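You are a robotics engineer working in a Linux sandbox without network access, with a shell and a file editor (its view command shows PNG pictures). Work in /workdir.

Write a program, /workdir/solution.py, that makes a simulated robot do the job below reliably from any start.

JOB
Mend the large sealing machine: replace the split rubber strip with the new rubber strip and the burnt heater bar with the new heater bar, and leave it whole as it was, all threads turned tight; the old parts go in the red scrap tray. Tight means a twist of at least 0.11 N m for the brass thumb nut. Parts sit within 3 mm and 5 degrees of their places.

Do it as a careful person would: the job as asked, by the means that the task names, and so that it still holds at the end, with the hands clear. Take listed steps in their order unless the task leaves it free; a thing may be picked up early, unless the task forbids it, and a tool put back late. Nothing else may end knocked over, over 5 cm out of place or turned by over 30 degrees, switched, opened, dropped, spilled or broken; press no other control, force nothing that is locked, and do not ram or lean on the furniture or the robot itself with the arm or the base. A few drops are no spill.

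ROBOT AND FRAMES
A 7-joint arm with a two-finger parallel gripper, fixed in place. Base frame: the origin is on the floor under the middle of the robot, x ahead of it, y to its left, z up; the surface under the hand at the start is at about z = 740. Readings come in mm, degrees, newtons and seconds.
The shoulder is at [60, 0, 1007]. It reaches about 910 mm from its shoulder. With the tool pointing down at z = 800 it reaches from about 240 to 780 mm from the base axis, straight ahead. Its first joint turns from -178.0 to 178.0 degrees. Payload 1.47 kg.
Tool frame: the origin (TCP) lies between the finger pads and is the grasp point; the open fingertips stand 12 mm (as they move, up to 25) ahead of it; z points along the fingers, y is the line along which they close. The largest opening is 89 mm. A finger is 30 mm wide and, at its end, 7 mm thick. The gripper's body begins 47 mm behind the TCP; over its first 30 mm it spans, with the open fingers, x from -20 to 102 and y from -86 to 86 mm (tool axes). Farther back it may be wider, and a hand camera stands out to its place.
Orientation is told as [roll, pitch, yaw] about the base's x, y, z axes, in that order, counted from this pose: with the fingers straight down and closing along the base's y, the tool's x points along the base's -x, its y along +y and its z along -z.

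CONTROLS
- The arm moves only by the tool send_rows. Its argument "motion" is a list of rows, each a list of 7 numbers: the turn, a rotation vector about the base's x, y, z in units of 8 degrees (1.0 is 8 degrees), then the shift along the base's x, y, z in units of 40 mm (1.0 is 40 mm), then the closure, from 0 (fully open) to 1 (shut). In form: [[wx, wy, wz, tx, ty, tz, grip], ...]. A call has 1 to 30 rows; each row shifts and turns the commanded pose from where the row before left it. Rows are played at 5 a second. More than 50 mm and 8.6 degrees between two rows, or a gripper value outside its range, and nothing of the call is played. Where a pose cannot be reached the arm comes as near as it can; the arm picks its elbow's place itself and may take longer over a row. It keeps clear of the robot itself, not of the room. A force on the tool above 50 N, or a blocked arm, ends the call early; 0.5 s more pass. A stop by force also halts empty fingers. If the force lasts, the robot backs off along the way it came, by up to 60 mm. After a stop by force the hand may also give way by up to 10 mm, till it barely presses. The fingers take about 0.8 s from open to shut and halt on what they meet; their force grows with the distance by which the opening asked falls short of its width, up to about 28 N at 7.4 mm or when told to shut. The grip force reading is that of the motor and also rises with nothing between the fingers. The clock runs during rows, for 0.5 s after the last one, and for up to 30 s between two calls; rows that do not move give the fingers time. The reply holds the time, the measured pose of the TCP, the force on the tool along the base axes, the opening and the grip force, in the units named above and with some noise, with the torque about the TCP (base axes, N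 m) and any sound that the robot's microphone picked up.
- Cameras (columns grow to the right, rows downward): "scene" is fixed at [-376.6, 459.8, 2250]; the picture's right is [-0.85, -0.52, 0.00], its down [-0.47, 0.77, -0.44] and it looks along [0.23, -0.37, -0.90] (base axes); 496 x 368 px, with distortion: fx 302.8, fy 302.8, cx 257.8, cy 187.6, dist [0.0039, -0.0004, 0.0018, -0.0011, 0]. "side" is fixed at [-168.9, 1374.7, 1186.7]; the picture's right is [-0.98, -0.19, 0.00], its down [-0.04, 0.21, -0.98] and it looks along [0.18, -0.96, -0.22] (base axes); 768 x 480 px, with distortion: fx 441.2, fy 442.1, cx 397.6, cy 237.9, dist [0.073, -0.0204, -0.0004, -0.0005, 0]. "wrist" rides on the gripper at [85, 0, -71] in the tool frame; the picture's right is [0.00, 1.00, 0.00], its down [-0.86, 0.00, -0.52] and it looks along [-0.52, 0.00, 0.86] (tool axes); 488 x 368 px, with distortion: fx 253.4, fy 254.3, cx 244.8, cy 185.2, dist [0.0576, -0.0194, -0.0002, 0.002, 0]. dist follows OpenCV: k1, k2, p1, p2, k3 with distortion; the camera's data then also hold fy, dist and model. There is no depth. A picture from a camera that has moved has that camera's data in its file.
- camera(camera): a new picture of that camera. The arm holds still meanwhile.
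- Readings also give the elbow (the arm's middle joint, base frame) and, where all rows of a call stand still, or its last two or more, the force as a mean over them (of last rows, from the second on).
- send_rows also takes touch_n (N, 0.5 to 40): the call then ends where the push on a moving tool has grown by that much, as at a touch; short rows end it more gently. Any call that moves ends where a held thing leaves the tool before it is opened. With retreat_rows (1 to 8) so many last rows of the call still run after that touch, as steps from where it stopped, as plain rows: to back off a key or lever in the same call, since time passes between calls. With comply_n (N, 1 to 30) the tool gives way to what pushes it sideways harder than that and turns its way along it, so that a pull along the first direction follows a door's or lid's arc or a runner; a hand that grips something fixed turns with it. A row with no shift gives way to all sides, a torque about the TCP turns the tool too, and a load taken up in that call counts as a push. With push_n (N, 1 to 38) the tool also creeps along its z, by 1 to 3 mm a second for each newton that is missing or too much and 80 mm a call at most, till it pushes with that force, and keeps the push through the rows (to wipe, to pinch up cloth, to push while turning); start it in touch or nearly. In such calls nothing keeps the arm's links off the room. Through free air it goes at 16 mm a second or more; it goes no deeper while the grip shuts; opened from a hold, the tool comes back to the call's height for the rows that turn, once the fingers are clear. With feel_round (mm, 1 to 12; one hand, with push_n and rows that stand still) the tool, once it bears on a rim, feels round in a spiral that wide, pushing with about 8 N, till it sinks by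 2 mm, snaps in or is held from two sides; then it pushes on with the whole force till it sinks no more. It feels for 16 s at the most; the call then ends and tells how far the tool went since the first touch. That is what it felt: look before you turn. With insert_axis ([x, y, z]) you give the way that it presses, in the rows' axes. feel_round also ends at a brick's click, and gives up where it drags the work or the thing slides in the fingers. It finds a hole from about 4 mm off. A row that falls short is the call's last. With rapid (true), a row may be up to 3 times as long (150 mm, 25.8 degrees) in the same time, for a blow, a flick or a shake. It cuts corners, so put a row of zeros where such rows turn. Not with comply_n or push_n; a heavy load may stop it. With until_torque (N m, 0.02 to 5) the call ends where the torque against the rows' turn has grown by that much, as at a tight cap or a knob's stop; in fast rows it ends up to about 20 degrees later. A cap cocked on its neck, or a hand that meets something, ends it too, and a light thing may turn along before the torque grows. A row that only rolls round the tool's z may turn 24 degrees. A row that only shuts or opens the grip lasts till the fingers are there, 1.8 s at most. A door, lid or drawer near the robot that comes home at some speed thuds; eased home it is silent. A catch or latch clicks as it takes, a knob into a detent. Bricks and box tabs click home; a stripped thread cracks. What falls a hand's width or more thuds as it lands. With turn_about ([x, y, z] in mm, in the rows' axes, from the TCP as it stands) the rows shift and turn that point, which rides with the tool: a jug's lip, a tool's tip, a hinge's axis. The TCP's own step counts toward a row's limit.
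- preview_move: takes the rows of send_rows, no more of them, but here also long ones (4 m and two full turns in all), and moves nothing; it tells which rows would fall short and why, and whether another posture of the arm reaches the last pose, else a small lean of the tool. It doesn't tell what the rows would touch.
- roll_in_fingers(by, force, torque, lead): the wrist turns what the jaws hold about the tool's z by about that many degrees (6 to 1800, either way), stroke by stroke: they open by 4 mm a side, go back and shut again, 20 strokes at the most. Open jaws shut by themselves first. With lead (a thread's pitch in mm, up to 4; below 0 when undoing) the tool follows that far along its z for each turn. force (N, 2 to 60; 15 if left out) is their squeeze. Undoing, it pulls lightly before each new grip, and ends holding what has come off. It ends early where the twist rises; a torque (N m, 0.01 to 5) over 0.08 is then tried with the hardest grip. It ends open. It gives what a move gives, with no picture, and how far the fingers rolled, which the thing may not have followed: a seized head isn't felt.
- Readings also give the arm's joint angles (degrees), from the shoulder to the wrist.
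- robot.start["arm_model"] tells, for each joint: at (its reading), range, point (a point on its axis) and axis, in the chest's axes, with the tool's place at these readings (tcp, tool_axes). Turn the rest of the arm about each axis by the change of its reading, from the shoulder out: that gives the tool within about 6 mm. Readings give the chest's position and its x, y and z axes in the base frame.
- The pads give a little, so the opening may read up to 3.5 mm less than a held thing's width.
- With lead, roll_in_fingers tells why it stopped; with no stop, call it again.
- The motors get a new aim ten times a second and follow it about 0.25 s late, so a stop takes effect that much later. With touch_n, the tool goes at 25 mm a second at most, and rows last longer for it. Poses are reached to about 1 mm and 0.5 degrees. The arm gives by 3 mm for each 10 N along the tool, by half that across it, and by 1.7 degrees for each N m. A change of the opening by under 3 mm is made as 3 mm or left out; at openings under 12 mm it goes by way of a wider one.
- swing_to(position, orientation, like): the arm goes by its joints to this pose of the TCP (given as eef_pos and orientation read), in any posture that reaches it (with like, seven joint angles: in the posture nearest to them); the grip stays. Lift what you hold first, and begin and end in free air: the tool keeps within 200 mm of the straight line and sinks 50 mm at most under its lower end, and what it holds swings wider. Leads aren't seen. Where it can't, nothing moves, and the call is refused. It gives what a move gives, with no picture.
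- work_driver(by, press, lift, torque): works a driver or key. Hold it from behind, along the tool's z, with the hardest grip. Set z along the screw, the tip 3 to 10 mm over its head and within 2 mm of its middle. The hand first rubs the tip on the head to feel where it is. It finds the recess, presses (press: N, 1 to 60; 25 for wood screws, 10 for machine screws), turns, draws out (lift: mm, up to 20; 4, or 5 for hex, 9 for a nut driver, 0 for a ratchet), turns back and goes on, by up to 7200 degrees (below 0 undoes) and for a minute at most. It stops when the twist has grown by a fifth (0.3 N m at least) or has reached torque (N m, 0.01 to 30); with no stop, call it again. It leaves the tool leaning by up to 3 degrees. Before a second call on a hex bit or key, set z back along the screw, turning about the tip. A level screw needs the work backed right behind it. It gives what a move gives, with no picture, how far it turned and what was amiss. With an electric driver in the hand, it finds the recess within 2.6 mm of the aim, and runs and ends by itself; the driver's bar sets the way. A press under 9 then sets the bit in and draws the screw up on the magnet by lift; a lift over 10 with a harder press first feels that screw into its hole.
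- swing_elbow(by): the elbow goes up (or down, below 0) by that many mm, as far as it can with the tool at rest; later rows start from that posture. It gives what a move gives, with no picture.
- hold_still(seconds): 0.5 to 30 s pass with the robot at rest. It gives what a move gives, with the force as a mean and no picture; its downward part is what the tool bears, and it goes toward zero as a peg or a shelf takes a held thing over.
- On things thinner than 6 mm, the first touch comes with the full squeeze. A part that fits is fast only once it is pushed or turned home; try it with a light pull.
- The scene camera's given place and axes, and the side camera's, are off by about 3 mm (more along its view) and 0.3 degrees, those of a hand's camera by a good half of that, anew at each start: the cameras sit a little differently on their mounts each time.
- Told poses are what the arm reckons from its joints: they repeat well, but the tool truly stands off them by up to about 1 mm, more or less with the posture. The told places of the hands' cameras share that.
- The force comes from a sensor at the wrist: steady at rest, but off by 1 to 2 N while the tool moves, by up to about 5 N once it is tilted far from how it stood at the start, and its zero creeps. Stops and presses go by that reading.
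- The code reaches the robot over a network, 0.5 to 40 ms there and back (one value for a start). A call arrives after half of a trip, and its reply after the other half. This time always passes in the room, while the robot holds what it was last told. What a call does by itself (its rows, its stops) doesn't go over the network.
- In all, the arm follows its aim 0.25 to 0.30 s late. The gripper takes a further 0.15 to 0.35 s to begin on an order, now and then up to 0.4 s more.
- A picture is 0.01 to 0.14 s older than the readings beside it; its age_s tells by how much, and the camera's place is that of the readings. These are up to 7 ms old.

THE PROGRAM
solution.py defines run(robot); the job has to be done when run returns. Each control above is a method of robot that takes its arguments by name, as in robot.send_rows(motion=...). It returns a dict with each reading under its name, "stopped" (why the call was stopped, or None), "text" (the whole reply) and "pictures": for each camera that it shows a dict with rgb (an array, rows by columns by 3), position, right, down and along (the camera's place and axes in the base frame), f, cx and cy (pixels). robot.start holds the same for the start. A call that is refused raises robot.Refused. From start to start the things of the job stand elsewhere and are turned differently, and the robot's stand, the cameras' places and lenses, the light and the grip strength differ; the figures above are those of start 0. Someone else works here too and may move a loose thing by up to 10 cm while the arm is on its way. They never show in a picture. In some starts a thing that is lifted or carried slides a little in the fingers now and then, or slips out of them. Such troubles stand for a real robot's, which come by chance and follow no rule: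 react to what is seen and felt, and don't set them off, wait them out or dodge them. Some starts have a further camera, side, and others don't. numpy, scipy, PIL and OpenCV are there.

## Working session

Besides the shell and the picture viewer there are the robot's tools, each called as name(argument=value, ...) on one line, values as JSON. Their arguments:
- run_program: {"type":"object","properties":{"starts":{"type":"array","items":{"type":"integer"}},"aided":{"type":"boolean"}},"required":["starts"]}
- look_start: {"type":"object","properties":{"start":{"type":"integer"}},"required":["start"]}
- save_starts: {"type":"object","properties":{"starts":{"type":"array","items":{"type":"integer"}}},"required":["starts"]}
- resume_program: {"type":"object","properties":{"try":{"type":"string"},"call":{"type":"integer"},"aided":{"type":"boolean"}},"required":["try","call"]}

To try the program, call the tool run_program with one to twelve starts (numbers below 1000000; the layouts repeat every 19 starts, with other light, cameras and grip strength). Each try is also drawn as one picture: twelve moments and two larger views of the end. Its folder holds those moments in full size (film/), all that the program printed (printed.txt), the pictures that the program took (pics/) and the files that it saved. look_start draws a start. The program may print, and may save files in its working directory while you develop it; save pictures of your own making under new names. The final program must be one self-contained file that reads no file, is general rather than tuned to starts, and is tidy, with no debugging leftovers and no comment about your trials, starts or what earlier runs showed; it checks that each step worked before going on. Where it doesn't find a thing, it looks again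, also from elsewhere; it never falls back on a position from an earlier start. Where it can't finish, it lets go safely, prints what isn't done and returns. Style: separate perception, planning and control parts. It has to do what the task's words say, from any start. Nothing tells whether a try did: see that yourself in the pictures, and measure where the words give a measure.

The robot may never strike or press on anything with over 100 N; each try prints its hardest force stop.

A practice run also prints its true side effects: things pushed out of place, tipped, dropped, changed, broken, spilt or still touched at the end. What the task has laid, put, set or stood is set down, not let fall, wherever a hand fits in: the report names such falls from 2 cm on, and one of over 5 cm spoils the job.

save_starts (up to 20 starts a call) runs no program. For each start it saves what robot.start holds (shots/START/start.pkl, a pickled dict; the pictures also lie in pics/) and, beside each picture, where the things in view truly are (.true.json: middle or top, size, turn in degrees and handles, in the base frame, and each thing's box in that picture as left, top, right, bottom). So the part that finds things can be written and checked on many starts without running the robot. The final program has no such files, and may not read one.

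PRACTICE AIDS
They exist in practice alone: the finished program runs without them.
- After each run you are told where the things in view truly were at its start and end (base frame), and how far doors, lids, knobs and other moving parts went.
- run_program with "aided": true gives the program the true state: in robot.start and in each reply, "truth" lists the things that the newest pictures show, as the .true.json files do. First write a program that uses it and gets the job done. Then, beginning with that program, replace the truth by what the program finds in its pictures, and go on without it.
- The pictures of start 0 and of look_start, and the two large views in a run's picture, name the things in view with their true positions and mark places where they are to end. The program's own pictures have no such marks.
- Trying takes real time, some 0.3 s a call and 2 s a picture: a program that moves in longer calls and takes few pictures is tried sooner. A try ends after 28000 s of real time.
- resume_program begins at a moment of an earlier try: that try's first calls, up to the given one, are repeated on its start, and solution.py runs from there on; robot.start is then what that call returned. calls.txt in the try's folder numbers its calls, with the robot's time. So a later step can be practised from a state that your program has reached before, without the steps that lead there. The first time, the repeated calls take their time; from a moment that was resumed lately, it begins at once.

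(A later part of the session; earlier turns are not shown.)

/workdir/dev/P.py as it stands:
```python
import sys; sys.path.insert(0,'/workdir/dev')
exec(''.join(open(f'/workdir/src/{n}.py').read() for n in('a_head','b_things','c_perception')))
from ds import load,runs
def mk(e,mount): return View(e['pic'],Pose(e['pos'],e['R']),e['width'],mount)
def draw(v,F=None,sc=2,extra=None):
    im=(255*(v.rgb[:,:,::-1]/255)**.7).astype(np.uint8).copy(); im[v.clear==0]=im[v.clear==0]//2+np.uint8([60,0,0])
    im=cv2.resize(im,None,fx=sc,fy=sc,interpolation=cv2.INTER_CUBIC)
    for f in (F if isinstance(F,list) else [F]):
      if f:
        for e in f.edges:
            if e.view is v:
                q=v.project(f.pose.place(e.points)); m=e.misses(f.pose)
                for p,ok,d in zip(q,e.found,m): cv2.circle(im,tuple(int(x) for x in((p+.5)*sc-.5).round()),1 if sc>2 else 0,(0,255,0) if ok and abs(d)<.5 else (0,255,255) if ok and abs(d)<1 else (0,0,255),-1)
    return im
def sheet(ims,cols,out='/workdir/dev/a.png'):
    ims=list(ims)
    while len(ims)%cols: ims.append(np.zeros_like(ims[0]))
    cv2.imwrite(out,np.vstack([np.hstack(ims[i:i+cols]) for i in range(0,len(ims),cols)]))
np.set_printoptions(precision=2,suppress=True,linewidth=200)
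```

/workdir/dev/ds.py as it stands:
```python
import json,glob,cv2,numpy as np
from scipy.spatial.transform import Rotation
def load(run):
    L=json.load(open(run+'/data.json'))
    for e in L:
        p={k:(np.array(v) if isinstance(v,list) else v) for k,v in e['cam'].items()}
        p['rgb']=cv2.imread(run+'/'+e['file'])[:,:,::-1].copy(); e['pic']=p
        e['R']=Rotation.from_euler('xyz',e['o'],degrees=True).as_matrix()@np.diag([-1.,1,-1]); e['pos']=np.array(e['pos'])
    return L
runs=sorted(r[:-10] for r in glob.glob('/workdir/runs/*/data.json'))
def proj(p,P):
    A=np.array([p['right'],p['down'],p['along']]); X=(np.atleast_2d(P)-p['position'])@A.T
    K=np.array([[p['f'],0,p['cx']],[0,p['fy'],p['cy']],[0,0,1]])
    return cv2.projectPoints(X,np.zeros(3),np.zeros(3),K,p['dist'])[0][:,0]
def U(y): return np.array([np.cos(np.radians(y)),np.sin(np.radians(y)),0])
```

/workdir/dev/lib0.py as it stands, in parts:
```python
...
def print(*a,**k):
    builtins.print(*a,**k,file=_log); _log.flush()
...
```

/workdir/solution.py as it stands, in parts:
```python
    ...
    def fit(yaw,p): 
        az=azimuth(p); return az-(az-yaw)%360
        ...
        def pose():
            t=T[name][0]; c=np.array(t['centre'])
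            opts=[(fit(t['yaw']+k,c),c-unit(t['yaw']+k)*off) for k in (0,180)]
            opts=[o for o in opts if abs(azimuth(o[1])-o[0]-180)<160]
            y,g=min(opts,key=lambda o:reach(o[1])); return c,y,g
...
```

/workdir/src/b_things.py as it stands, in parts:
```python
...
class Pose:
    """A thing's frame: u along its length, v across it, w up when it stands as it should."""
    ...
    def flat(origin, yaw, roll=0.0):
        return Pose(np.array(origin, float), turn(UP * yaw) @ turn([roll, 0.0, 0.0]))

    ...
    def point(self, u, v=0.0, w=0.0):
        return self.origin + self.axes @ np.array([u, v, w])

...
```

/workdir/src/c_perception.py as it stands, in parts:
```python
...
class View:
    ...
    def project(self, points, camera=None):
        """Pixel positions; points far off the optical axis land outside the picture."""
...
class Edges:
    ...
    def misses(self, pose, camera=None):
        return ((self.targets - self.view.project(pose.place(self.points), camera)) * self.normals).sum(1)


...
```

```bash
cd /workdir && for r in 011_start6 012_start6 010_start6; do echo == $r; cat runs/$r/solution.py | tail -n +3; done; cut -c1-190 runs/011_start6/log.txt | head -50
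```

```text
== 011_start6
from lib0 import *
def run(robot):
    a=A(robot); a.g=1
    a.watch=['brass thumb nut','burnt heater bar']
    def turn(deg,dz=0,tag='turn',**k):
        n=int(np.ceil(abs(deg)/23.9))
        return a.rows([[0,0,-deg/n/8,0,0,dz/n/40,a.g]]*n,tag,**k)
    a.rows([[0,0,0,0,0,-1/40,1]],'press')
    turn(150,-0.3); 
    a.rows([[0,0,0,0,0,2/40,1]],'pull'); a.rows([[0,0,0,0,0,-1/40,1]],'back')
    for i in range(14):
        a.grip(30,tag='up'); turn(-220,tag='up'); a.grip(0,tag='up')
        if a.last['width']<15: return
        r=turn(220,-0.7*220/360,until_torque=0.06)
        if r['stopped']: print(r['text'][-300:]); break
    for i in range(12):
        turn(4,tag='slow')
    a.grip(30,tag='up'); turn(-120,tag='up'); a.grip(0,tag='up')
    for i in range(10):
        turn(10,tag='slow')
== 012_start6
from lib0 import *
def run(robot):
    a=A(robot); a.g=1
    a.watch=['brass thumb nut','burnt heater bar']
    def turn(deg,dz=0,tag='turn',**k):
        n=int(np.ceil(abs(deg)/23.9))
        return a.rows([[0,0,-deg/n/8,0,0,dz/n/40,a.g]]*n,tag,**k)
    a.grip(30,tag='up'); a.go([377,137,801.5],tag='up')
    for i in range(3):
        a.grip(30,tag='up'); turn(-220,tag='up'); a.grip(0,tag='up')
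        r=turn(220,until_torque=0.05)
        if r['stopped']: print(r['text'][-300:]); break
    for i in range(10):
        turn(4,tag='slow')
    a.grip(30,tag='up'); turn(-120,tag='up'); a.grip(0,tag='up')
    for i in range(10):
        turn(10,tag='slow')
== 010_start6
from lib0 import *
def run(robot):
    a=A(robot); a.g=1
    yaw=-98; u=np.array([np.cos(np.radians(yaw)),np.sin(np.radians(yaw)),0]); v=np.array([-u[1],u[0],0]); c=np.array([394.6,258.2,0])
    a.watch=['burnt heater bar']
    a.go(Z(c,815)); a.go(Z(c+v*0.6,809),[0,0,yaw]); a.touch(-20,n=10,step=1); a.grip(28); a.go(Z(c,830),g=1-34/88.8)
    a.watch=['brass thumb nut']
    P=np.array([369.8,74.4,0]); a.go(Z(P,830)); a.go(Z(P,778),settle=2); a.grip(0); a.go(Z(P,825)); 
    S=np.array([377.5,137.1,0]); a.go(Z(S,825))
    for du,dv in [(0,0),(0,1),(0,-1),(0,1.7),(0,-1.7),(0,2.5),(1.5,0),(-1.5,0),(0,0)]:
        print('---',du,dv,(S+u*du+v*dv).round(1))
        a.go(Z(S+u*du+v*dv,817),[0,0,yaw]); a.touch(-15,n=5,step=1)
        if (du,dv)!=(0,0) or a.n==0: a.go(Z(a.p,820),tag='up')
        a.n+=1
    # thread on with own strokes
    def turn(deg,dz=0,tag='turn',**k):
        n=int(np.ceil(abs(deg)/23.9))
        return a.rows([[0,0,-deg/n/8,0,0,dz/n/40,a.g]]*n,tag,**k)
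    a.rows([[0,0,0,0,0,-1/40,1]],'press')
    turn(150,-0.3); 
    a.rows([[0,0,0,0,0,1.5/40,1]],'pull'); a.rows([[0,0,0,0,0,-1.5/40,1]],'back')
    for i in range(14):
        a.grip(30,tag='up'); turn(-220,tag='up'); a.grip(0,tag='up')
        r=turn(220,-0.7*220/360,until_torque=0.06); print(r['joint angles'])
        if r['stopped']: print(r['text'][-300:]); break
    for i in range(25):
        turn(3,tag='slow')
press 485.4 p 377.8 137.2 806.1 o 0.1 0 -98 F 1.6 1.3 2.9 T 0.04 0 0.02 w 20.7 28.1    | 419 68 749 y-101 t0 740 759 | 378 137 778 y82 t0 768 787 | 395 258 769 y-98 t2 761 777
turn 487.4 p 378 136 805.6 o -0.2 0.1 112 F 1.6 -1.4 3.7 T -0.01 0 0.01 w 20.7 27.4    | 419 68 749 y-101 t0 740 759 | 378 137 777 y-68 t0 768 787 | 395 258 769 y-98 t2 761 777
pull 488.2 p 377.9 136 805.6 o -0.2 0.1 112 F 4.4 -0.6 -1.9 T -0.01 -0.06 0.01 w 20.7 28.4    | 419 68 749 y-101 t0 740 759 | 378 137 777 y-68 t0 768 787 | 395 258 769 y-98 t2 761 777
back 489.0 p 377.9 136 805.6 o -0.2 0.1 112 F 2.7 -1 1.9 T 0.01 -0.02 0 w 20.7 27.6    | 419 68 749 y-101 t0 740 759 | 378 137 777 y-68 t0 768 787 | 395 258 769 y-98 t2 761 777
up 490.4 p 377.3 136.7 805.7 o -0.2 0.1 112 F 0.56 -0.29 0.42 T 0.03 -0.01 0 w 29.6 0.1    | 419 68 749 y-101 t0 740 759 | 378 137 777 y-68 t0 768 787 | 395 258 769 y-98 t2 761 777
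up 492.9 p 377.7 137.1 805.9 o -0.1 0.2 -28 F -0.2 -0.2 0.2 T 0.03 -0.04 0 w 29.6 0.1    | 419 68 749 y-101 t0 740 759 | 378 137 777 y-68 t0 768 787 | 395 258 769 y-98 t2 761 777
up 494.7 p 377.5 136.7 805.8 o -0.2 0.2 -28.1 F -0.43 -0.55 0.35 T 0.02 -0.02 0 w 20.7 27.8    | 419 68 749 y-101 t0 740 759 | 378 137 777 y-68 t0 768 787 | 395 258 769 y-98 t2 761 777
turn 498.6 p 377.7 136.2 805.4 o -0.2 0.2 111.6 F 3 -2.3 0.2 T 0.02 -0.1 0.02 w 20.7 28.2    | 419 68 749 y-101 t0 740 759 | 378 137 777 y71 t0 767 786 | 395 258 769 y-98 t2 761 777
up 500.6 p 377.7 136.2 805.4 o -0.2 0.2 111.4 F -0.19 -0.29 0.28 T 0.06 -0.02 0 w 30.4 0.2    | 419 68 749 y-101 t0 740 759 | 378 137 777 y71 t0 767 786 | 395 258 769 y-98 t2 761 777
up 503.2 p 377.6 137.1 805.6 o -0.1 0.3 -28 F -0.7 -0.3 0.2 T 0.04 -0.12 0 w 30.4 0.1    | 419 68 749 y-101 t0 740 759 | 378 137 777 y71 t0 767 786 | 395 258 769 y-98 t2 761 777
up 505.0 p 377.3 136.8 805.5 o -0.2 0.3 -28.1 F -1.05 -1.22 0.43 T 0.01 -0.09 0.01 w 20.7 28.0    | 419 68 749 y-101 t0 740 759 | 378 137 777 y71 t0 767 786 | 395 258 769 y-98 t2 761 777
turn 508.0 p 377.4 136.3 805.2 o -0.2 0.2 111.7 F 2.4 -2.5 -0.1 T 0 -0.03 0.01 w 20.7 28.0    | 419 68 749 y-101 t0 740 759 | 377 137 777 y-149 t0 767 786 | 395 258 769 y-98 t2 761 777
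up 509.6 p 377.4 136.6 805.8 o -0.2 0.2 111.7 F 0.44 -0.48 -0.83 T 0.02 -0.03 0 w 29.6 0.1    | 419 68 749 y-101 t0 740 759 | 377 137 777 y-149 t0 767 786 | 395 258 769 y-98 t2 761 777
up 512.2 p 377.3 136.9 805.8 o -0.3 -0.1 -28 F -0.4 -0.3 0.4 T 0.04 -0.06 0 w 29.6 0.0    | 419 68 749 y-101 t0 740 759 | 377 137 777 y-149 t0 767 786 | 395 258 769 y-98 t2 761 777
up 513.8 p 377.3 137 805.9 o -0.3 -0.2 -28.1 F -0.28 -0.32 0.53 T 0.06 -0.03 -0.01 w 20.7 28.0    | 419 68 749 y-101 t0 740 759 | 377 137 777 y-149 t0 767 786 | 395 258 769 y-98 t2 761 777
turn 517.6 p 377.3 136.9 805.5 o -0.2 0 111.7 F 0 0.1 0.1 T 0.06 -0.01 0 w 20.7 28.4    | 419 68 749 y-101 t0 740 759 | 377 137 776 y-10 t0 767 786 | 395 258 769 y-98 t2 761 777
up 519.1 p 377.3 136.9 805.5 o -0.2 0 111.7 F -0.1 -0.3 0.17 T 0.06 -0.01 0 w 29.6 0.1    | 419 68 749 y-101 t0 740 759 | 377 137 776 y-10 t0 767 786 | 395 258 769 y-98 t2 761 777
up 521.7 p 377.6 137 805.7 o -0.1 0.1 -28.1 F -0.1 -0.3 0.2 T 0.04 -0.02 0.02 w 29.6 0.1    | 419 68 749 y-101 t0 740 759 | 377 137 776 y-10 t0 767 786 | 395 258 769 y-98 t2 761 777
up 523.3 p 377.6 136.9 805.7 o -0.2 0.2 -28.1 F -0.46 -0.51 0.28 T 0.01 -0.04 0.02 w 20.7 28.0    | 419 68 749 y-101 t0 740 759 | 377 137 776 y-10 t0 767 786 | 395 258 769 y-98 t2 761 777
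turn 526.8 p 377.2 137 805.3 o -0.1 0 111.8 F 1.7 0.6 0.3 T -0.01 -0.04 0 w 20.7 28.0    | 419 68 749 y-101 t0 740 759 | 377 137 776 y130 t0 766 785 | 395 258 769 y-98 t1 761 777
up 529.2 p 377.2 137 806 o -0.1 0.1 111.9 F 0.06 -0.08 -0.82 T 0.01 -0.04 0.01 w 30.4 0.1    | 419 68 749 y-101 t0 740 759 | 377 137 776 y130 t0 766 785 | 395 258 769 y-98 t2 761 777
up 531.9 p 377.3 137.3 806.4 o 0 0.1 -27.8 F -0.1 -0.1 0.1 T 0.02 -0.01 0 w 30.4 0.1    | 419 68 749 y-101 t0 740 759 | 377 137 776 y130 t0 766 785 | 395 258 769 y-98 t2 761 777
up 533.7 p 377.2 136.9 806.4 o -0.1 0.1 -28.1 F -0.44 -0.95 0.49 T 0.03 0 0 w 20.7 28.3    | 419 68 749 y-101 t0 740 759 | 377 137 776 y130 t0 766 785 | 395 258 769 y-98 t2 761 777
turn 537.5 p 377.1 137 806 o 0 0.1 111.7 F -0.5 0.4 0.3 T -0.03 -0.08 -0.01 w 20.7 28.3    | 419 68 749 y-101 t0 740 759 | 377 137 775 y-90 t0 766 785 | 395 258 769 y-98 t2 761 777
up 539.1 p 377.1 137 806 o 0 0.1 111.7 F -0.37 0.1 0.2 T -0.04 -0.02 0.01 w 29.6 0.0    | 419 68 749 y-101 t0 740 759 | 377 137 775 y-90 t0 766 785 | 395 258 769 y-98 t2 761 777
up 541.7 p 377.1 137.1 806.1 o 0 0.1 -28.1 F -0.5 -0.1 0.2 T 0 -0.07 0 w 29.6 0.1    | 419 68 749 y-101 t0 740 759 | 377 137 775 y-90 t0 766 785 | 395 258 769 y-98 t2 761 777
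up 543.2 p 377 137 806 o 0 0.1 -28.1 F -0.57 -0.43 0.28 T 0 -0.05 0 w 20.7 27.9    | 419 68 749 y-101 t0 740 759 | 377 137 775 y-90 t0 766 785 | 395 258 769 y-98 t2 761 777
turn 546.6 p 377 136.5 805.7 o 0.1 0.1 111.6 F -0.6 -0.1 0.2 T 0.01 -0.06 -0.01 w 20.7 28.4    | 419 68 749 y-101 t0 740 759 | 377 137 775 y50 t0 765 784 | 395 258 769 y-98 t2 761 777
up 548.2 p 377 136.5 805.7 o 0.1 0.1 111.7 F -0.5 0.09 0.21 T 0 -0.08 0 w 30.4 0.0    | 419 68 749 y-101 t0 740 759 | 377 137 775 y50 t0 765 784 | 395 258 769 y-98 t2 761 777
up 550.8 p 376.9 136.5 805.7 o 0 0.1 -27.9 F -0.5 -0.2 -0.1 T 0.03 -0.07 0 w 30.4 0.1    | 419 68 749 y-101 t0 740 759 | 377 137 775 y50 t0 765 784 | 395 258 769 y-98 t2 761 777
up 552.6 p 377 136.5 805.8 o 0 0.1 -28 F -0.36 0.06 0.04 T 0.03 -0.09 0.01 w 20.3 27.7    | 419 68 749 y-101 t0 740 759 | 377 137 775 y50 t0 765 784 | 395 258 769 y-98 t2 761 777
turn 556.0 p 377 136.6 805.4 o 0.1 0.1 111.8 F 1.4 0.6 -0.4 T 0.03 -0.02 -0.02 w 20.3 27.6    | 419 68 749 y-101 t0 740 759 | 377 137 774 y-171 t0 765 784 | 395 258 769 y-98 t1 761 777
up 558.4 p 376.8 136.5 806.1 o -0.3 0 111.7 F -0.27 0.02 -1.06 T 0 -0.12 0.01 w 29.6 0.2    | 419 68 749 y-101 t0 740 759 | 377 137 774 y-171 t0 765 784 | 395 258 769 y-98 t2 761 777
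up 561.0 p 377.8 137.1 806 o -0.2 0.1 -28 F -0.5 0.2 0 T -0.03 -0.08 0 w 29.6 0.1    | 419 68 749 y-101 t0 740 759 | 377 137 774 y-171 t0 765 784 | 395 258 769 y-98 t2 761 777
up 562.6 p 377.4 136.8 805.9 o -0.3 0.1 -28.1 F -0.7 -0.38 0.38 T 0 -0.04 -0.01 w 20.7 28.1    | 419 68 749 y-101 t0 740 759 | 377 137 774 y-171 t0 765 784 | 395 258 769 y-98 t2 761 777
turn 565.6 p 376.8 136.9 805.7 o -0.3 0.1 111.8 F -0.2 0.3 0.1 T -0.04 -0.07 0 w 20.3 27.8    | 419 68 749 y-101 t0 740 759 | 377 137 774 y-31 t0 764 783 | 395 258 769 y-98 t2 761 777
up 567.4 p 376.8 136.9 805.7 o -0.3 0.1 111.8 F -0.3 0.29 0.19 T -0.05 -0.06 0.01 w 30.0 0.0    | 419 68 749 y-101 t0 740 759 | 377 137 774 y-31 t0 764 783 | 395 258 769 y-98 t2 761 777
up 570.0 p 377.2 137.3 805.8 o -0.2 0.2 -28.1 F -0.5 0.2 0.2 T -0.02 -0.06 0 w 30.0 0.1    | 419 68 749 y-101 t0 740 759 | 377 137 774 y-31 t0 764 783 | 395 258 769 y-98 t2 761 777
up 571.7 p 377.4 137.6 807.8 o -0.2 0.2 -28.1 F -1.01 -0.21 1.88 T -0.02 -0.12 0 w 0.0 21.1 stopped in row 3: the held thing left th   | 419 68 749 y-101 t0 740 759 | 377 137 774 y-32 t0 764
```

```bash
cd /workdir && cut -c1-200 runs/014_start2/log.txt; ls runs/014_start2/pics; grep -v '^$' runs/014_start2/printed.txt | head; python - <<'E'
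import pickle,json
d=pickle.load(open('shots/0/start.pkl','rb'))
print({k:(v if k not in('pictures','arm_model','text') else '') for k,v in d.items()})
print([ (j['range']) for j in d['arm_model']['joints']] if 'joints' in d['arm_model'] else d['arm_model'])
E
```

```text
swing 4.8 p 439.9 -50.2 949.7 o 0.1 0 100.2 F 0.1 0.1 0 T -0.01 0.01 0 w 88.8 0.2    | 534 214 745 y-84 t90 740 751
up 6.0 p 439.8 -50 949.8 o 0.1 0 100.2 F 0 0.09 0.07 T -0.02 0.02 0 w 88.8 0.1    | 534 214 745 y-84 t90 740 751
grip 7.9 p 439.8 -50 949.7 o 0.1 0 100.2 F 0.02 0.11 0.05 T -0.01 0 0.01 w 20.0 0.0    | 534 214 745 y-84 t90 740 751
lean 10.9 p 491.5 -90.3 812.5 o -59.9 -0.1 100 F 3.6 -0.8 -2 T 0.08 0.07 0.09 w 20.0 0.0    | 534 214 745 y-84 t90 740 751
touch 15.5 p 491.6 -90.1 775.8 o -60.2 -0.1 100 F 3.7 -0.9 -2.1 T 0.1 0.04 0.12 w 20.0 0.1 stopped in row 20: the force on the tool   | 534 214 745 y-84 t90 740 751
tip [512.96078817 -86.31149763 763.3756699 ]
up 16.5 p 490.9 -90.2 816.3 o -60.2 -0.1 100.1 F 3.6 -0.8 -2.1 T 0.09 0.05 0.1 w 20.0 0.0    | 534 214 745 y-84 t90 740 751
lean 17.4 p 489.6 -89.5 810.1 o -65.9 -0.2 99.9 F 3.5 -0.9 -2.5 T 0.1 -0.07 0.11 w 20.0 0.0    | 534 214 745 y-84 t90 740 751
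touch 21.2 p 490.1 -89.9 782.5 o -65.8 -0.2 99.9 F 3.6 -1 -2.2 T 0.1 -0.03 0.13 w 20.0 0.1 stopped in row 16: the force on the tool   | 534 214 745 y-84 t90 740 751
tip [512.5573005  -85.94426044 772.25198659]
up 22.2 p 489.4 -89.6 822.5 o -65.9 -0.2 99.9 F 3.9 -1.4 -2.4 T 0.11 -0.05 0.18 w 20.0 0.0    | 534 214 745 y-84 t90 740 751
go 24.9 p 512.8 -86.7 880.2 o -0.1 -0.1 99.8 F 0.1 0 0.2 T 0 0.02 -0.01 w 20.0 0.0    | 534 214 745 y-84 t90 740 751
swing 28.3 p 499.7 219.8 900.5 o 0.2 -0.2 -83.8 F -0.1 -0.2 0 T 0.03 -0.01 -0.01 w 20.0 0.1    | 534 214 745 y-84 t90 740 751
up 29.4 p 499.9 219.4 900.3 o 0.2 -0.2 -83.9 F 0.02 -0.12 -0.06 T -0.01 0 -0.01 w 20.0 0.1    | 534 214 745 y-84 t90 740 751
up 31.2 p 533.7 215.1 799.4 o -0.2 0.3 -84 F 0.25 0.09 -0.19 T 0 0 0 w 30.0 0.0    | 534 214 745 y-84 t90 740 751
low 32.1 p 534.5 213.1 768.3 o -0.1 0.3 -84 F -0.1 0 0.1 T 0.01 -0.01 0 w 30.0 0.1    | 534 214 745 y-84 t90 740 751
grip 33.7 p 534.4 213.1 768.2 o -0.2 0.3 -84 F -0.05 -0.07 0.09 T 0.03 -0.02 0 w 13.5 28.2    | 534 214 746 y-84 t90 740 751
lift 34.8 p 535 213.5 829.1 o -0.1 0.3 -84 F -0.2 -0.1 -0.3 T 0.01 -0.03 0 w 13.5 28.0    | 535 214 806 y-84 t90 801 812
go 38.0 p 522.4 62.9 829.7 o -0.2 0 -171.8 F 0.1 0 -0.3 T 0.01 0.01 0 w 13.5 28.0    | 523 63 807 y-172 t90 801 813
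go 41.1 p 511 -85.7 829.8 o 0 -0.1 99.9 F 0.1 -0.2 -0.3 T 0.02 0.02 0.01 w 13.5 28.0    | 511 -86 807 y100 t90 801 813
lean 43.6 p 493.5 -88.9 790.1 o -61.8 0 99.9 F 3.6 -1 -2.7 T 0.12 0 0.13 w 13.5 27.6    | 514 -86 779 y100 t28 770 789
touch 46.5 p 493.7 -88.8 781 o -61.8 0 100 F 3.5 -0.8 -1.8 T 0.06 0 0.1 w 13.5 28.0 stopped in row 12: the force on the tool   | 514 -86 770 y100 t28 761 779
tip [515.39786181 -84.97408154 769.18623088]
grip 47.8 p 493.6 -88.8 781 o -61.7 0 100 F 3.49 -0.95 -2.2 T 0.11 0.03 0.12 w 18.4 0.6    | 512 -86 770 y100 t12 762 778
still 49.0 p 493.7 -88.8 781 o -61.7 0 100 F 3.45 -0.93 -2.28 T 0.1 0.02 0.13 w 18.4 0.3    | 512 -86 770 y100 t12 762 778
back 50.1 p 487.5 -89.3 780.8 o -61.8 0 100 F 3.9 -0.8 -2.3 T 0.09 0.03 0.1 w 18.4 0.1    | 508 -87 769 y99 t0 762 776
still 51.2 p 487.6 -89.2 780.7 o -61.7 0 100 F 3.69 -0.92 -2.33 T 0.09 0.01 0.1 w 18.4 0.1    | 508 -87 769 y99 t0 762 776
back 52.4 p 481.2 -90.6 780.8 o -61.8 0 100 F 3.6 -0.8 -2.2 T 0.1 0.02 0.09 w 18.4 0.1    | 508 -87 769 y99 t0 762 776
still 53.5 p 481.4 -90.5 780.8 o -61.8 0 100 F 3.63 -0.84 -2.33 T 0.1 -0.01 0.09 w 18.4 0.1    | 508 -87 769 y99 t0 762 776
back 54.7 p 475.5 -91.4 780.5 o -61.8 0 100 F 3.6 -0.8 -2.3 T 0.1 0 0.1 w 18.4 0.0    | 508 -87 769 y99 t0 762 776
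still 55.8 p 475.6 -91.2 780.5 o -61.7 0 100 F 3.64 -0.87 -2.4 T 0.11 -0.01 0.1 w 18.4 0.1    | 508 -87 769 y99 t0 762 776
go 57.0 p 475.7 -91.4 830.7 o -61.7 0 100 F 3.5 -0.8 -2.7 T 0.11 -0.05 0.09 w 18.4 0.1    | 508 -87 769 y99 t0 762 776
go 59.4 p 511.5 -85.6 830.1 o -0.2 -0.1 99.9 F 0.1 0.1 0 T -0.01 0.01 -0.01 w 18.4 0.1    | 508 -87 769 y99 t0 762 776
still 60.5 p 511.4 -85.6 830 o -0.3 -0.1 99.9 F 0.03 -0.01 -0.11 T -0.01 0.03 0 w 18.4 0.0    | 508 -87 769 y99 t0 762 776
000_scene.json
000_scene.png
000_side.json
000_side.png
000_wrist.json
000_wrist.png
002_wrist.json
002_wrist.png
009_wrist.json
009_wrist.png
010_side.json
010_side.png
015_wrist.json
015_wrist.png
016_side.json
016_side.png
021_wrist.json
021_wrist.png
034_wrist.json
034_wrist.png
035_side.json
035_side.png
037_wrist.json
037_wrist.png
040_wrist.json
040_wrist.png
044_wrist.json
044_wrist.png
047_wrist.json
047_wrist.png
052_wrist.json
052_wrist.png
{'stopped': None, 'text': '', 'clock': 0.0, 'eef_pos': [372.2, 7.5, 1093.5], 'orientation': [0.1, 0.0, -0.1], 'wrist_force': [0.0, 0.0, -0.1], 'ft_torque': [0.0, -0.01, 0.0], 'width': 88.8, 'grip_force': 0.1, 'joint angles': [70.3, -50.9, -40.7, 122.9, -30.8, 98.7, -143.2], 'elbow': [24.1, -201.9, 1222.9], 'chest position': [0.0, 0.1, 1006.9], 'chest axes': [[1.0, -0.0004, 0.0], [0.0004, 1.0, 0.0], [0.0, 0.0, 1.0]], 'pictures': '', 'arm_model': ''}
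{'at': [70.32, -50.94, -40.74, 122.92, -30.81, 98.66, -143.23], 'range': [[-175.0, 175.0], [-116.0, 118.0], [-175.0, 175.0], [-3.0, 181.0], [-175.0, 175.0], [-95.0, 178.0], [-175.0, 175.0]], 'point': [[60.0, 0.0, 0.0], [60.0, 0.0, 0.0], [-16.6, -214.2, 184.6], [24.1, -202.2, 215.5], [311.3, -37.9, 333.2], [311.3, -37.9, 333.2], [372.3, 7.6, 236.2]], 'axis': [[0.0, 0.0, 1.0], [-0.9416, 0.3368, 0.0], [-0.2615, -0.7311, 0.6301], [-0.575, 0.6424, 0.5067], [0.7929, 0.5902, 0.1515], [-0.5972, 0.8021, 0.0006], [0.0004, 0.001, -1.0]], 'slides': [False, False, False, False, False, False, False], 'tcp': [372.3, 7.7, 86.4], 'tool_axes': [[-1.0, 0.0018, -0.0004], [0.0018, 1.0, 0.001], [0.0004, 0.001, -1.0]]}
```

```bash
cd /workdir && ls runs/007_start6/pics | head -40; cut -c1-200 runs/007_start6/log.txt | grep -v '^up' | head -70
```

```text
000_scene.json
000_scene.png
000_side.json
000_side.png
000_wrist.json
000_wrist.png
005_wrist.json
005_wrist.png
007_wrist.json
007_wrist.png
016_wrist.json
016_wrist.png
021_wrist.json
021_wrist.png
030_wrist.json
030_wrist.png
032_wrist.json
032_wrist.png
040_wrist.json
040_wrist.png
045_wrist.json
045_wrist.png
053_wrist.json
053_wrist.png
055_wrist.json
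055_wrist.png
057_wrist.json
057_wrist.png
059_wrist.json
059_wrist.png
063_wrist.json
063_wrist.png
073_wrist.json
073_wrist.png
075_wrist.json
075_wrist.png
swing 4.6 p 419.6 249.5 949.8 o -0.1 0 -90 F 0.2 0 0.1 T 0 0.03 0.01 w 88.7 0.0   
go 6.8 p 378.7 137.7 839.9 o 0 0.1 -97.7 F 0.32 -0.15 -0.24 T 0 0.02 0 w 33.6 0.1   
go 8.0 p 377.8 137.2 801.8 o 0 0.1 -97.7 F 0.67 0.05 -0.35 T 0.02 0.05 0.01 w 33.6 0.0   
grip 9.6 p 377.8 137.1 801.7 o 0.1 0.1 -98.3 F 0.38 -0.2 0.36 T 0.03 0.01 -0.01 w 20.7 28.2   
roll 69.6 p 377.5 137 803.5 o 0.8 -0.1 -98 F 0.24 -0.26 0.44 T 0.04 0.03 -0.01 w 31.5 0.1  {'fingers rolled': -720.0, 'strokes': 6}  | 412 378 773 y-98 t0 764 783 | 378 137 775 y-98 t0 765 784
clock: 69.6
eef_pos: [377.5, 137.0, 803.5]
orientation: [0.8, -0.1, -98.0]
wrist_force: [0.2, -0.2, 0.4]
mean force: [0.24, -0.26, 0.44]
ft_torque: [0.04, 0.03, -0.01]
width: 31.5
grip_force: 0.1
joint angles: [20.2, -5.3, 3.4, 154.5, -0.3, 30.3, -58.2]
elbow: [81.9, 11.8, 1304.0]
chest position: [-0.0, 0.0, 1006.9]
chest axes: [[1.0, 0.0, 0.0], [0.0, 1.0, 0.0], [0.0, 0.0, 1.0]]
fingers rolled: -720.0
strokes: 6 [20.2, -5.3, 3.4, 154.5, -0.3, 30.3, -58.2]
roll 130.1 p 377.4 136.8 804.6 o 1.4 -0.2 -98.5 F 0.59 0.09 0.66 T -0.01 0.09 -0.01 w 31.5 0.0  {'fingers rolled': -720.0, 'strokes': 6}  | 412 378 773 y-98 t0 764 783 | 378 137 776 y-99 t0 767 786
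 [17.4, -5.9, 6.4, 154.9, -0.6, 29.9, -57.1]
roll 191.8 p 377.3 136.7 805.9 o 1.1 -0.3 -98.2 F 0.49 -0.32 0.26 T 0.05 0.07 0 w 31.5 0.0  {'fingers rolled': -720.0, 'strokes': 6}  | 412 378 773 y-98 t0 764 783 | 378 137 778 y-99 t0 768 787
 [17.2, -6.0, 6.6, 154.6, -0.3, 30.6, -57.7]
roll 210.6 p 376.9 136.9 811.8 o -0.5 -0.9 1.9 F 0.4 -0.5 0.1 T 0.07 0.06 0 w 20.7 28.0 it has come off its thread and is still  {'fingers rolled': -280.0, 'strokes': 3}  | 412 378 773 y-98 t0 764 783
 [24.4, -7.0, -0.8, 154.4, -1.8, 32.0, -156.8]
go 216.4 p 377.4 137 840.9 o -0.1 0.2 -97.6 F 0.4 0.1 0.2 T -0.01 0.06 0 w 20.7 27.8    | 412 378 773 y-98 t0 764 783 | 378 137 812 y82 t1 802 822
go 217.7 p 368.4 74.8 829.4 o -0.2 0.1 -97.5 F 0.4 -0.3 0.2 T 0.04 0.06 0 w 20.7 27.5    | 412 378 773 y-98 t0 764 783 | 368 75 801 y82 t1 791 811
go 218.9 p 369.5 74.5 786.3 o -0.2 0.1 -97.5 F 0.3 -0.3 0.4 T 0.04 0.05 0 w 20.7 28.1    | 412 378 773 y-98 t0 764 783 | 370 75 757 y82 t1 748 767
touch 221.4 p 369.8 74.6 778.2 o -0.2 0.1 -97.5 F 0.7 0.1 0.7 T 0 0.06 -0.01 w 20.7 28.1 stopped in row 10: the force on the tool   | 412 378 773 y-98 t0 764 783 | 370 75 750 y82 t1 740 759
grip 223.0 p 369.8 74.6 778.2 o -0.2 0.1 -97.5 F 0.48 -0.06 0.5 T 0.01 0.08 -0.01 w 35.5 0.1    | 412 378 773 y-98 t0 764 783 | 370 74 749 y82 t0 740 759
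go 224.2 p 368.8 75.3 830.4 o -0.1 0.1 -97.5 F 0.3 0.1 0.4 T -0.02 0.05 -0.01 w 35.5 0.0    | 412 378 773 y-98 t0 764 783 | 370 74 749 y82 t0 740 759
go 227.0 p 412.2 378.1 839.6 o -0.1 0.2 -98 F 0.43 0.13 0.62 T 0.05 0.06 0 w 35.5 0.1   
go 228.2 p 411.8 378.7 801.7 o -0.1 0.2 -98 F 0.6 0.03 0.11 T 0.01 0.04 0 w 35.5 0.0   
grip 230.0 p 411.9 378.7 801.8 o 0 0.2 -98 F 0.47 -0.15 0.63 T 0.04 0.03 -0.02 w 20.7 28.5   
roll 291.7 p 411.8 378 803.6 o -0.8 -0.2 -98.2 F 0.13 0.04 0.61 T 0.02 0.03 -0.01 w 31.5 0.3  {'fingers rolled': -720.0, 'strokes': 6}  | 412 378 775 y-99 t0 765 784 | 370 74 749 y82 t0 740 759
clock: 291.7
eef_pos: [411.8, 378.0, 803.6]
orientation: [-0.8, -0.2, -98.2]
wrist_force: [0.3, -0.1, 0.7]
mean force: [0.13, 0.04, 0.61]
ft_torque: [0.02, 0.03, -0.01]
width: 31.5
grip_force: 0.3
joint angles: [25.3, 24.1, 22.7, 116.3, -12.6, 42.7, -26.1]
elbow: [199.0, 88.2, 1254.9]
chest position: [-0.0, 0.0, 1006.9]
chest axes: [[1.0, 0.0, 0.0], [0.0, 1.0, 0.0], [0.0, 0.0, 1.0]]
fingers rolled: -720.0
strokes: 6 [25.3, 24.1, 22.7, 116.3, -12.6, 42.7, -26.1]
roll 354.7 p 412.1 377.9 805.3 o -1.3 -0.4 -97.4 F 0.23 -0.11 0.31 T 0 0.02 -0.01 w 31.5 0.2  {'fingers rolled': -720.0, 'strokes': 6}  | 412 378 776 y-99 t0 767 786 | 370 74 749 y82 t0 740 759
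 [23.4, 24.4, 24.7, 115.8, -13.3, 43.6, -26.7]
roll 418.1 p 412.2 378.7 807.2 o -1.2 -0.6 -96.6 F 0.18 -0.22 0.35 T 0.01 0.06 0 w 31.5 0.0  {'fingers rolled': -720.0, 'strokes': 6}  | 412 378 778 y-100 t0 768 787 | 370 74 749 y82 t0 740 759
 [23.0, 24.5, 25.3, 115.4, -13.8, 44.3, -26.9]
roll 426.9 p 412.5 378.1 812.7 o 1 0.8 63.5 F 0.2 0 -0.1 T -0.01 0.03 0 w 20.7 27.6 it has come off its thread and is still  {'fingers rolled': -160.0, 'strokes': 2}  | 412 378 783 y60 t2 773 793 | 37
 [-3.0, 35.0, 54.8, 113.9, -35.8, 51.4, -172.4]
go 434.3 p 412.4 377.8 842.5 o 0.3 -0.1 -98 F 0.1 -0.3 0.1 T 0.04 0.02 0 w 20.7 27.9    | 413 378 813 y-101 t1 803 823 | 370 74 749 y82 t0 740 759
go 436.8 p 418.9 68.4 829.9 o 0.2 -0.1 -98 F 0.1 -0.4 0 T 0.05 0.01 0 w 20.7 28.0    | 419 68 800 y-101 t1 791 810 | 370 74 749 y82 t0 740 759
go 437.9 p 418 67.9 786 o 0.2 -0.1 -98 F 0.1 -0.4 0 T 0.06 0.02 -0.01 w 20.7 27.9    | 418 68 756 y-101 t1 747 766 | 370 74 749 y82 t0 740 759
touch 440.3 p 418.7 68.3 779.1 o 0.3 -0.1 -97.9 F 0.1 -0.4 0.5 T 0.07 -0.02 0 w 20.7 27.8 stopped in row 9: the force on the tool    | 419 68 750 y-101 t1 740 759 | 370 74 749 y82 t0 740 759
grip 441.9 p 418.6 68.3 779.1 o 0.2 -0.1 -97.9 F 0.12 -0.37 0.47 T 0.06 0.02 0 w 35.5 0.1    | 419 68 749 y-101 t0 740 759 | 370 74 749 y82 t0 740 759
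go 443.1 p 418.7 68 829.4 o 0.3 -0.1 -97.9 F -0.1 -0.3 0.2 T 0.04 -0.02 -0.01 w 35.5 0.1    | 419 68 749 y-101 t0 740 759 | 370 74 749 y82 t0 740 759
go 444.7 p 372.1 97.5 810.9 o -0.4 -24.8 -98 F 0.5 0.3 0.1 T -0.01 0.08 -0.03 w 88.7 0.1   
go 446.3 p 369.6 77.3 809.7 o 0.1 0 -98.2 F 0.1 -0.3 0.3 T 0.04 0.02 0 w 88.7 0.1   
go 448.7 p 406.7 339.4 810.1 o 0 -25 -98 F 0.3 0.2 0.4 T 0 0.04 -0.01 w 88.7 0.1   
go 450.4 p 404.3 319.1 810.1 o 0.1 0 -97.9 F 0.1 -0.2 0.4 T 0.04 0.02 0 w 88.7 0.1   
go 452.0 p 394.8 258.1 829.8 o -0.2 0 -98 F -0.17 -0.54 0.5 T 0.01 -0.02 0 w 30.0 0.0   
go 453.2 p 394.5 258.4 792.1 o -0.1 0 -98 F 0.46 0.01 -0.06 T 0.02 -0.01 -0.01 w 30.0 0.1   
grip 455.0 p 394.4 258.5 792.1 o -0.1 0.1 -98 F -0.17 -0.2 0.7 T -0.2 0.02 -0.04 w 14.1 28.3    | 395 258 768 y-98 t0 761 774
go 462.3 p 394.5 258.5 828.5 o -0.1 0 -98 F 0.1 0 -0.5 T 0 -0.01 -0.01 w 14.1 27.2    | 395 258 804 y-98 t0 797 810
go 463.4 p 415.6 254.9 827.9 o -0.1 0 -98 F 0.1 -0.2 -0.5 T 0.02 0 0 w 14.1 27.8    | 416 254 803 y-98 t0 797 810
```

```bash
cd /workdir/dev && cat > t5.py <<'E'
from P import *
import pickle
cal=pickle.load(open('cal.pkl','rb')); ims=[]
for r in runs:
    L=load(r); mount=cal[r][0].copy()
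    E=[e for e in L if e['tag'] in('rubend','rubhover','rubhigh')]
    t=E[-1]['truth']['new rubber strip'][0]; E=[e for e in E if e['truth']['new rubber strip'][0]['centre']==t['centre']]; V=[mk(e,mount) for e in E]
    s=f"{r[-2:]} tilt {t['tilt']} n{len(V)}"
    for roll in (0,90,180,270):
        side=roll%180
        g=Pose.flat(at(t['centre'],745.5 if side else 747),t['yaw'],roll); F=fit(NEW_STRIP,V,g,np.array([5,0,5,0,3,0.]) if side else np.array([5,5,0,0,0,3.]),8)
        m=np.concatenate([e.misses(F.pose) for e in F.edges]); a=np.concatenate([e.across for e in F.edges]); f=np.concatenate([e.found for e in F.edges])
        c=np.minimum(abs(m),1.5)**2
        s+=f" | {roll}: {c[f&~a].mean():.2f} {c[f&a].mean():.2f}"
    print(s)
    if t['tilt']>45 or r[-2:] in('23','25'):
        g=Pose.flat(at(t['centre'],746),t['yaw'])
        for v,e in zip(V,E):
            if e['tag']!='rubend': continue
            for u in (105,-105):
                x,y=v.project(g.point(u)).astype(int)
                if 20<x<460 and 20<y<340: ims.append(cv2.resize((255*(v.rgb[y-20:y+20,x-20:x+20,::-1]/255)**.6).astype(np.uint8),None,fx=6,fy=6,interpolation=cv2.INTER_CUBIC))
sheet(ims,4)
E
python t5.py
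```

```text
19 tilt 0 n3 | 0: 0.24 0.14 | 90: 0.97 1.08 | 180: 0.31 0.40 | 270: 0.33 0.66
20 tilt 0 n5 | 0: 0.38 0.26 | 90: 0.42 0.95 | 180: 0.53 0.59 | 270: 0.34 0.80
21 tilt 90 n5 | 0: 0.11 1.14 | 90: 0.05 0.11 | 180: 0.13 0.87 | 270: 0.05 0.21
22 tilt 90 n5 | 0: 1.06 0.81 | 90: 0.10 0.05 | 180: 0.39 0.79 | 270: 0.37 0.10
23 tilt 0 n5 | 0: 0.22 0.22 | 90: 0.33 1.07 | 180: 0.32 0.63 | 270: 0.30 0.86
24 tilt 0 n5 | 0: 0.36 0.17 | 90: 0.44 1.00 | 180: 0.39 0.44 | 270: 0.46 0.95
25 tilt 0 n5 | 0: 0.26 0.20 | 90: 0.43 0.93 | 180: 0.33 0.35 | 270: 0.45 0.92
26 tilt 0 n5 | 0: 0.22 0.12 | 90: 0.99 0.82 | 180: 0.48 0.46 | 270: 0.15 0.83
27 tilt 0 n5 | 0: 0.22 0.21 | 90: 0.99 0.85 | 180: 0.30 0.51 | 270: 0.27 0.69
28 tilt 0 n5 | 0: 0.29 0.32 | 90: 0.52 1.01 | 180: 0.48 0.56 | 270: 0.42 0.92
```

View /workdir/dev/a.png

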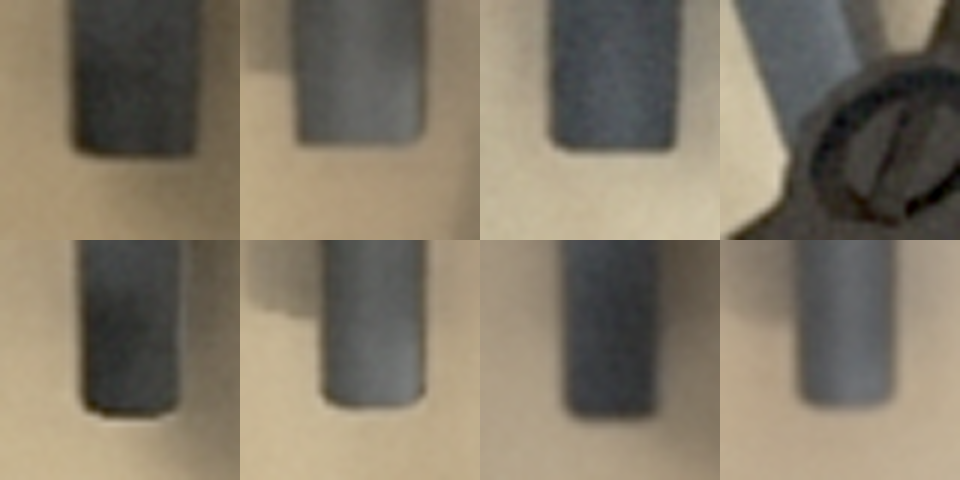

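```bash
cd /workdir/dev && cat > t5.py <<'E'
from P import *
import pickle
cal=pickle.load(open('cal.pkl','rb')); ims=[]
for r in runs:
    L=load(r); mount=cal[r][0].copy()
    E=[e for e in L if e['tag'] in('rubend','rubhover')]
    t=E[-1]['truth']['new rubber strip'][0]; E=[e for e in E if e['truth']['new rubber strip'][0]['centre']==t['centre']]; V=[mk(e,mount) for e in E]
    s=f"{r[-2:]} tilt {t['tilt']} n{len(V)}"
    for roll in (0,90,180,270):
        side=roll%180
        g=Pose.flat(at(t['centre'],745.5 if side else 747),t['yaw'],roll); F=fit(NEW_STRIP,V,g,np.array([5,3,5,0,3,1.]) if side else np.array([5,5,3,0,1,3.]),8)
        out=[]
        for e in F.edges:
            m=e.misses(F.pose)
            for end in (1,-1):
                k=(e.points[:,0]*end>104.9)&e.found&(abs(m)<2.5)
                if k.sum()>5: out.append(m[k].var())
        m=np.concatenate([e.misses(F.pose) for e in F.edges]); a=np.concatenate([e.across for e in F.edges]); f=np.concatenate([e.found for e in F.edges])
        c=np.minimum(abs(m),1.5)**2
        s+=f"\n    {roll}: z{F.pose.origin[2]:.1f} {c[f&~a].mean():.2f} {c[f&a].mean():.2f} v{np.mean(out):.3f} {np.round(out,2)}"
    if r[-2:] in('19','21','22','25','28'): print(s)
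E
python t5.py
```

```text
19 tilt 0 n2
    0: z745.6 0.15 0.07 v0.044 [0.02 0.02 0.09]
    90: z747.5 0.23 0.17 v0.194 [0.23 0.1  0.25]
    180: z744.7 0.22 0.24 v0.273 [0.29 0.01 0.53]
    270: z747.0 0.20 0.32 v0.387 [0.47 0.1  0.59]
21 tilt 90 n3
    0: z744.2 0.06 0.45 v0.486 [0.48 0.4  0.85 0.22]
    90: z745.4 0.05 0.13 v0.062 [0.07 0.01 0.06 0.11]
    180: z743.9 0.09 0.55 v0.451 [0.38 0.25 0.69 0.48]
    270: z745.8 0.04 0.32 v0.199 [0.25 0.27 0.06 0.22]
22 tilt 90 n3
    0: z746.5 0.67 0.25 v0.354 [0.49 0.06 0.52]
    90: z745.3 0.12 0.03 v0.029 [0.07 0.01 0.01]
    180: z747.9 0.18 0.42 v0.333 [0.3  0.37]
    270: z746.4 0.17 0.62 v0.242 [0.19 0.08 0.46]
25 tilt 0 n3
    0: z747.3 0.35 0.11 v0.098 [0.14 0.05 0.1  0.11]
    90: z744.8 0.34 0.48 v0.194 [0.2  0.14 0.24 0.19]
    180: z746.6 0.41 0.40 v0.507 [0.74 0.58 0.1  0.61]
    270: z743.5 0.40 0.57 v0.340 [0.21 0.53 0.13 0.49]
28 tilt 0 n3
    0: z746.4 0.32 0.20 v0.180 [0.12 0.19 0.23]
    90: z739.1 0.43 0.65 v0.939 [1.45 0.42]
    180: z744.3 0.32 0.62 v0.767 [0.87 0.21 1.22]
    270: z740.6 0.40 0.65 v0.875 [1.01 0.26 1.36]
```

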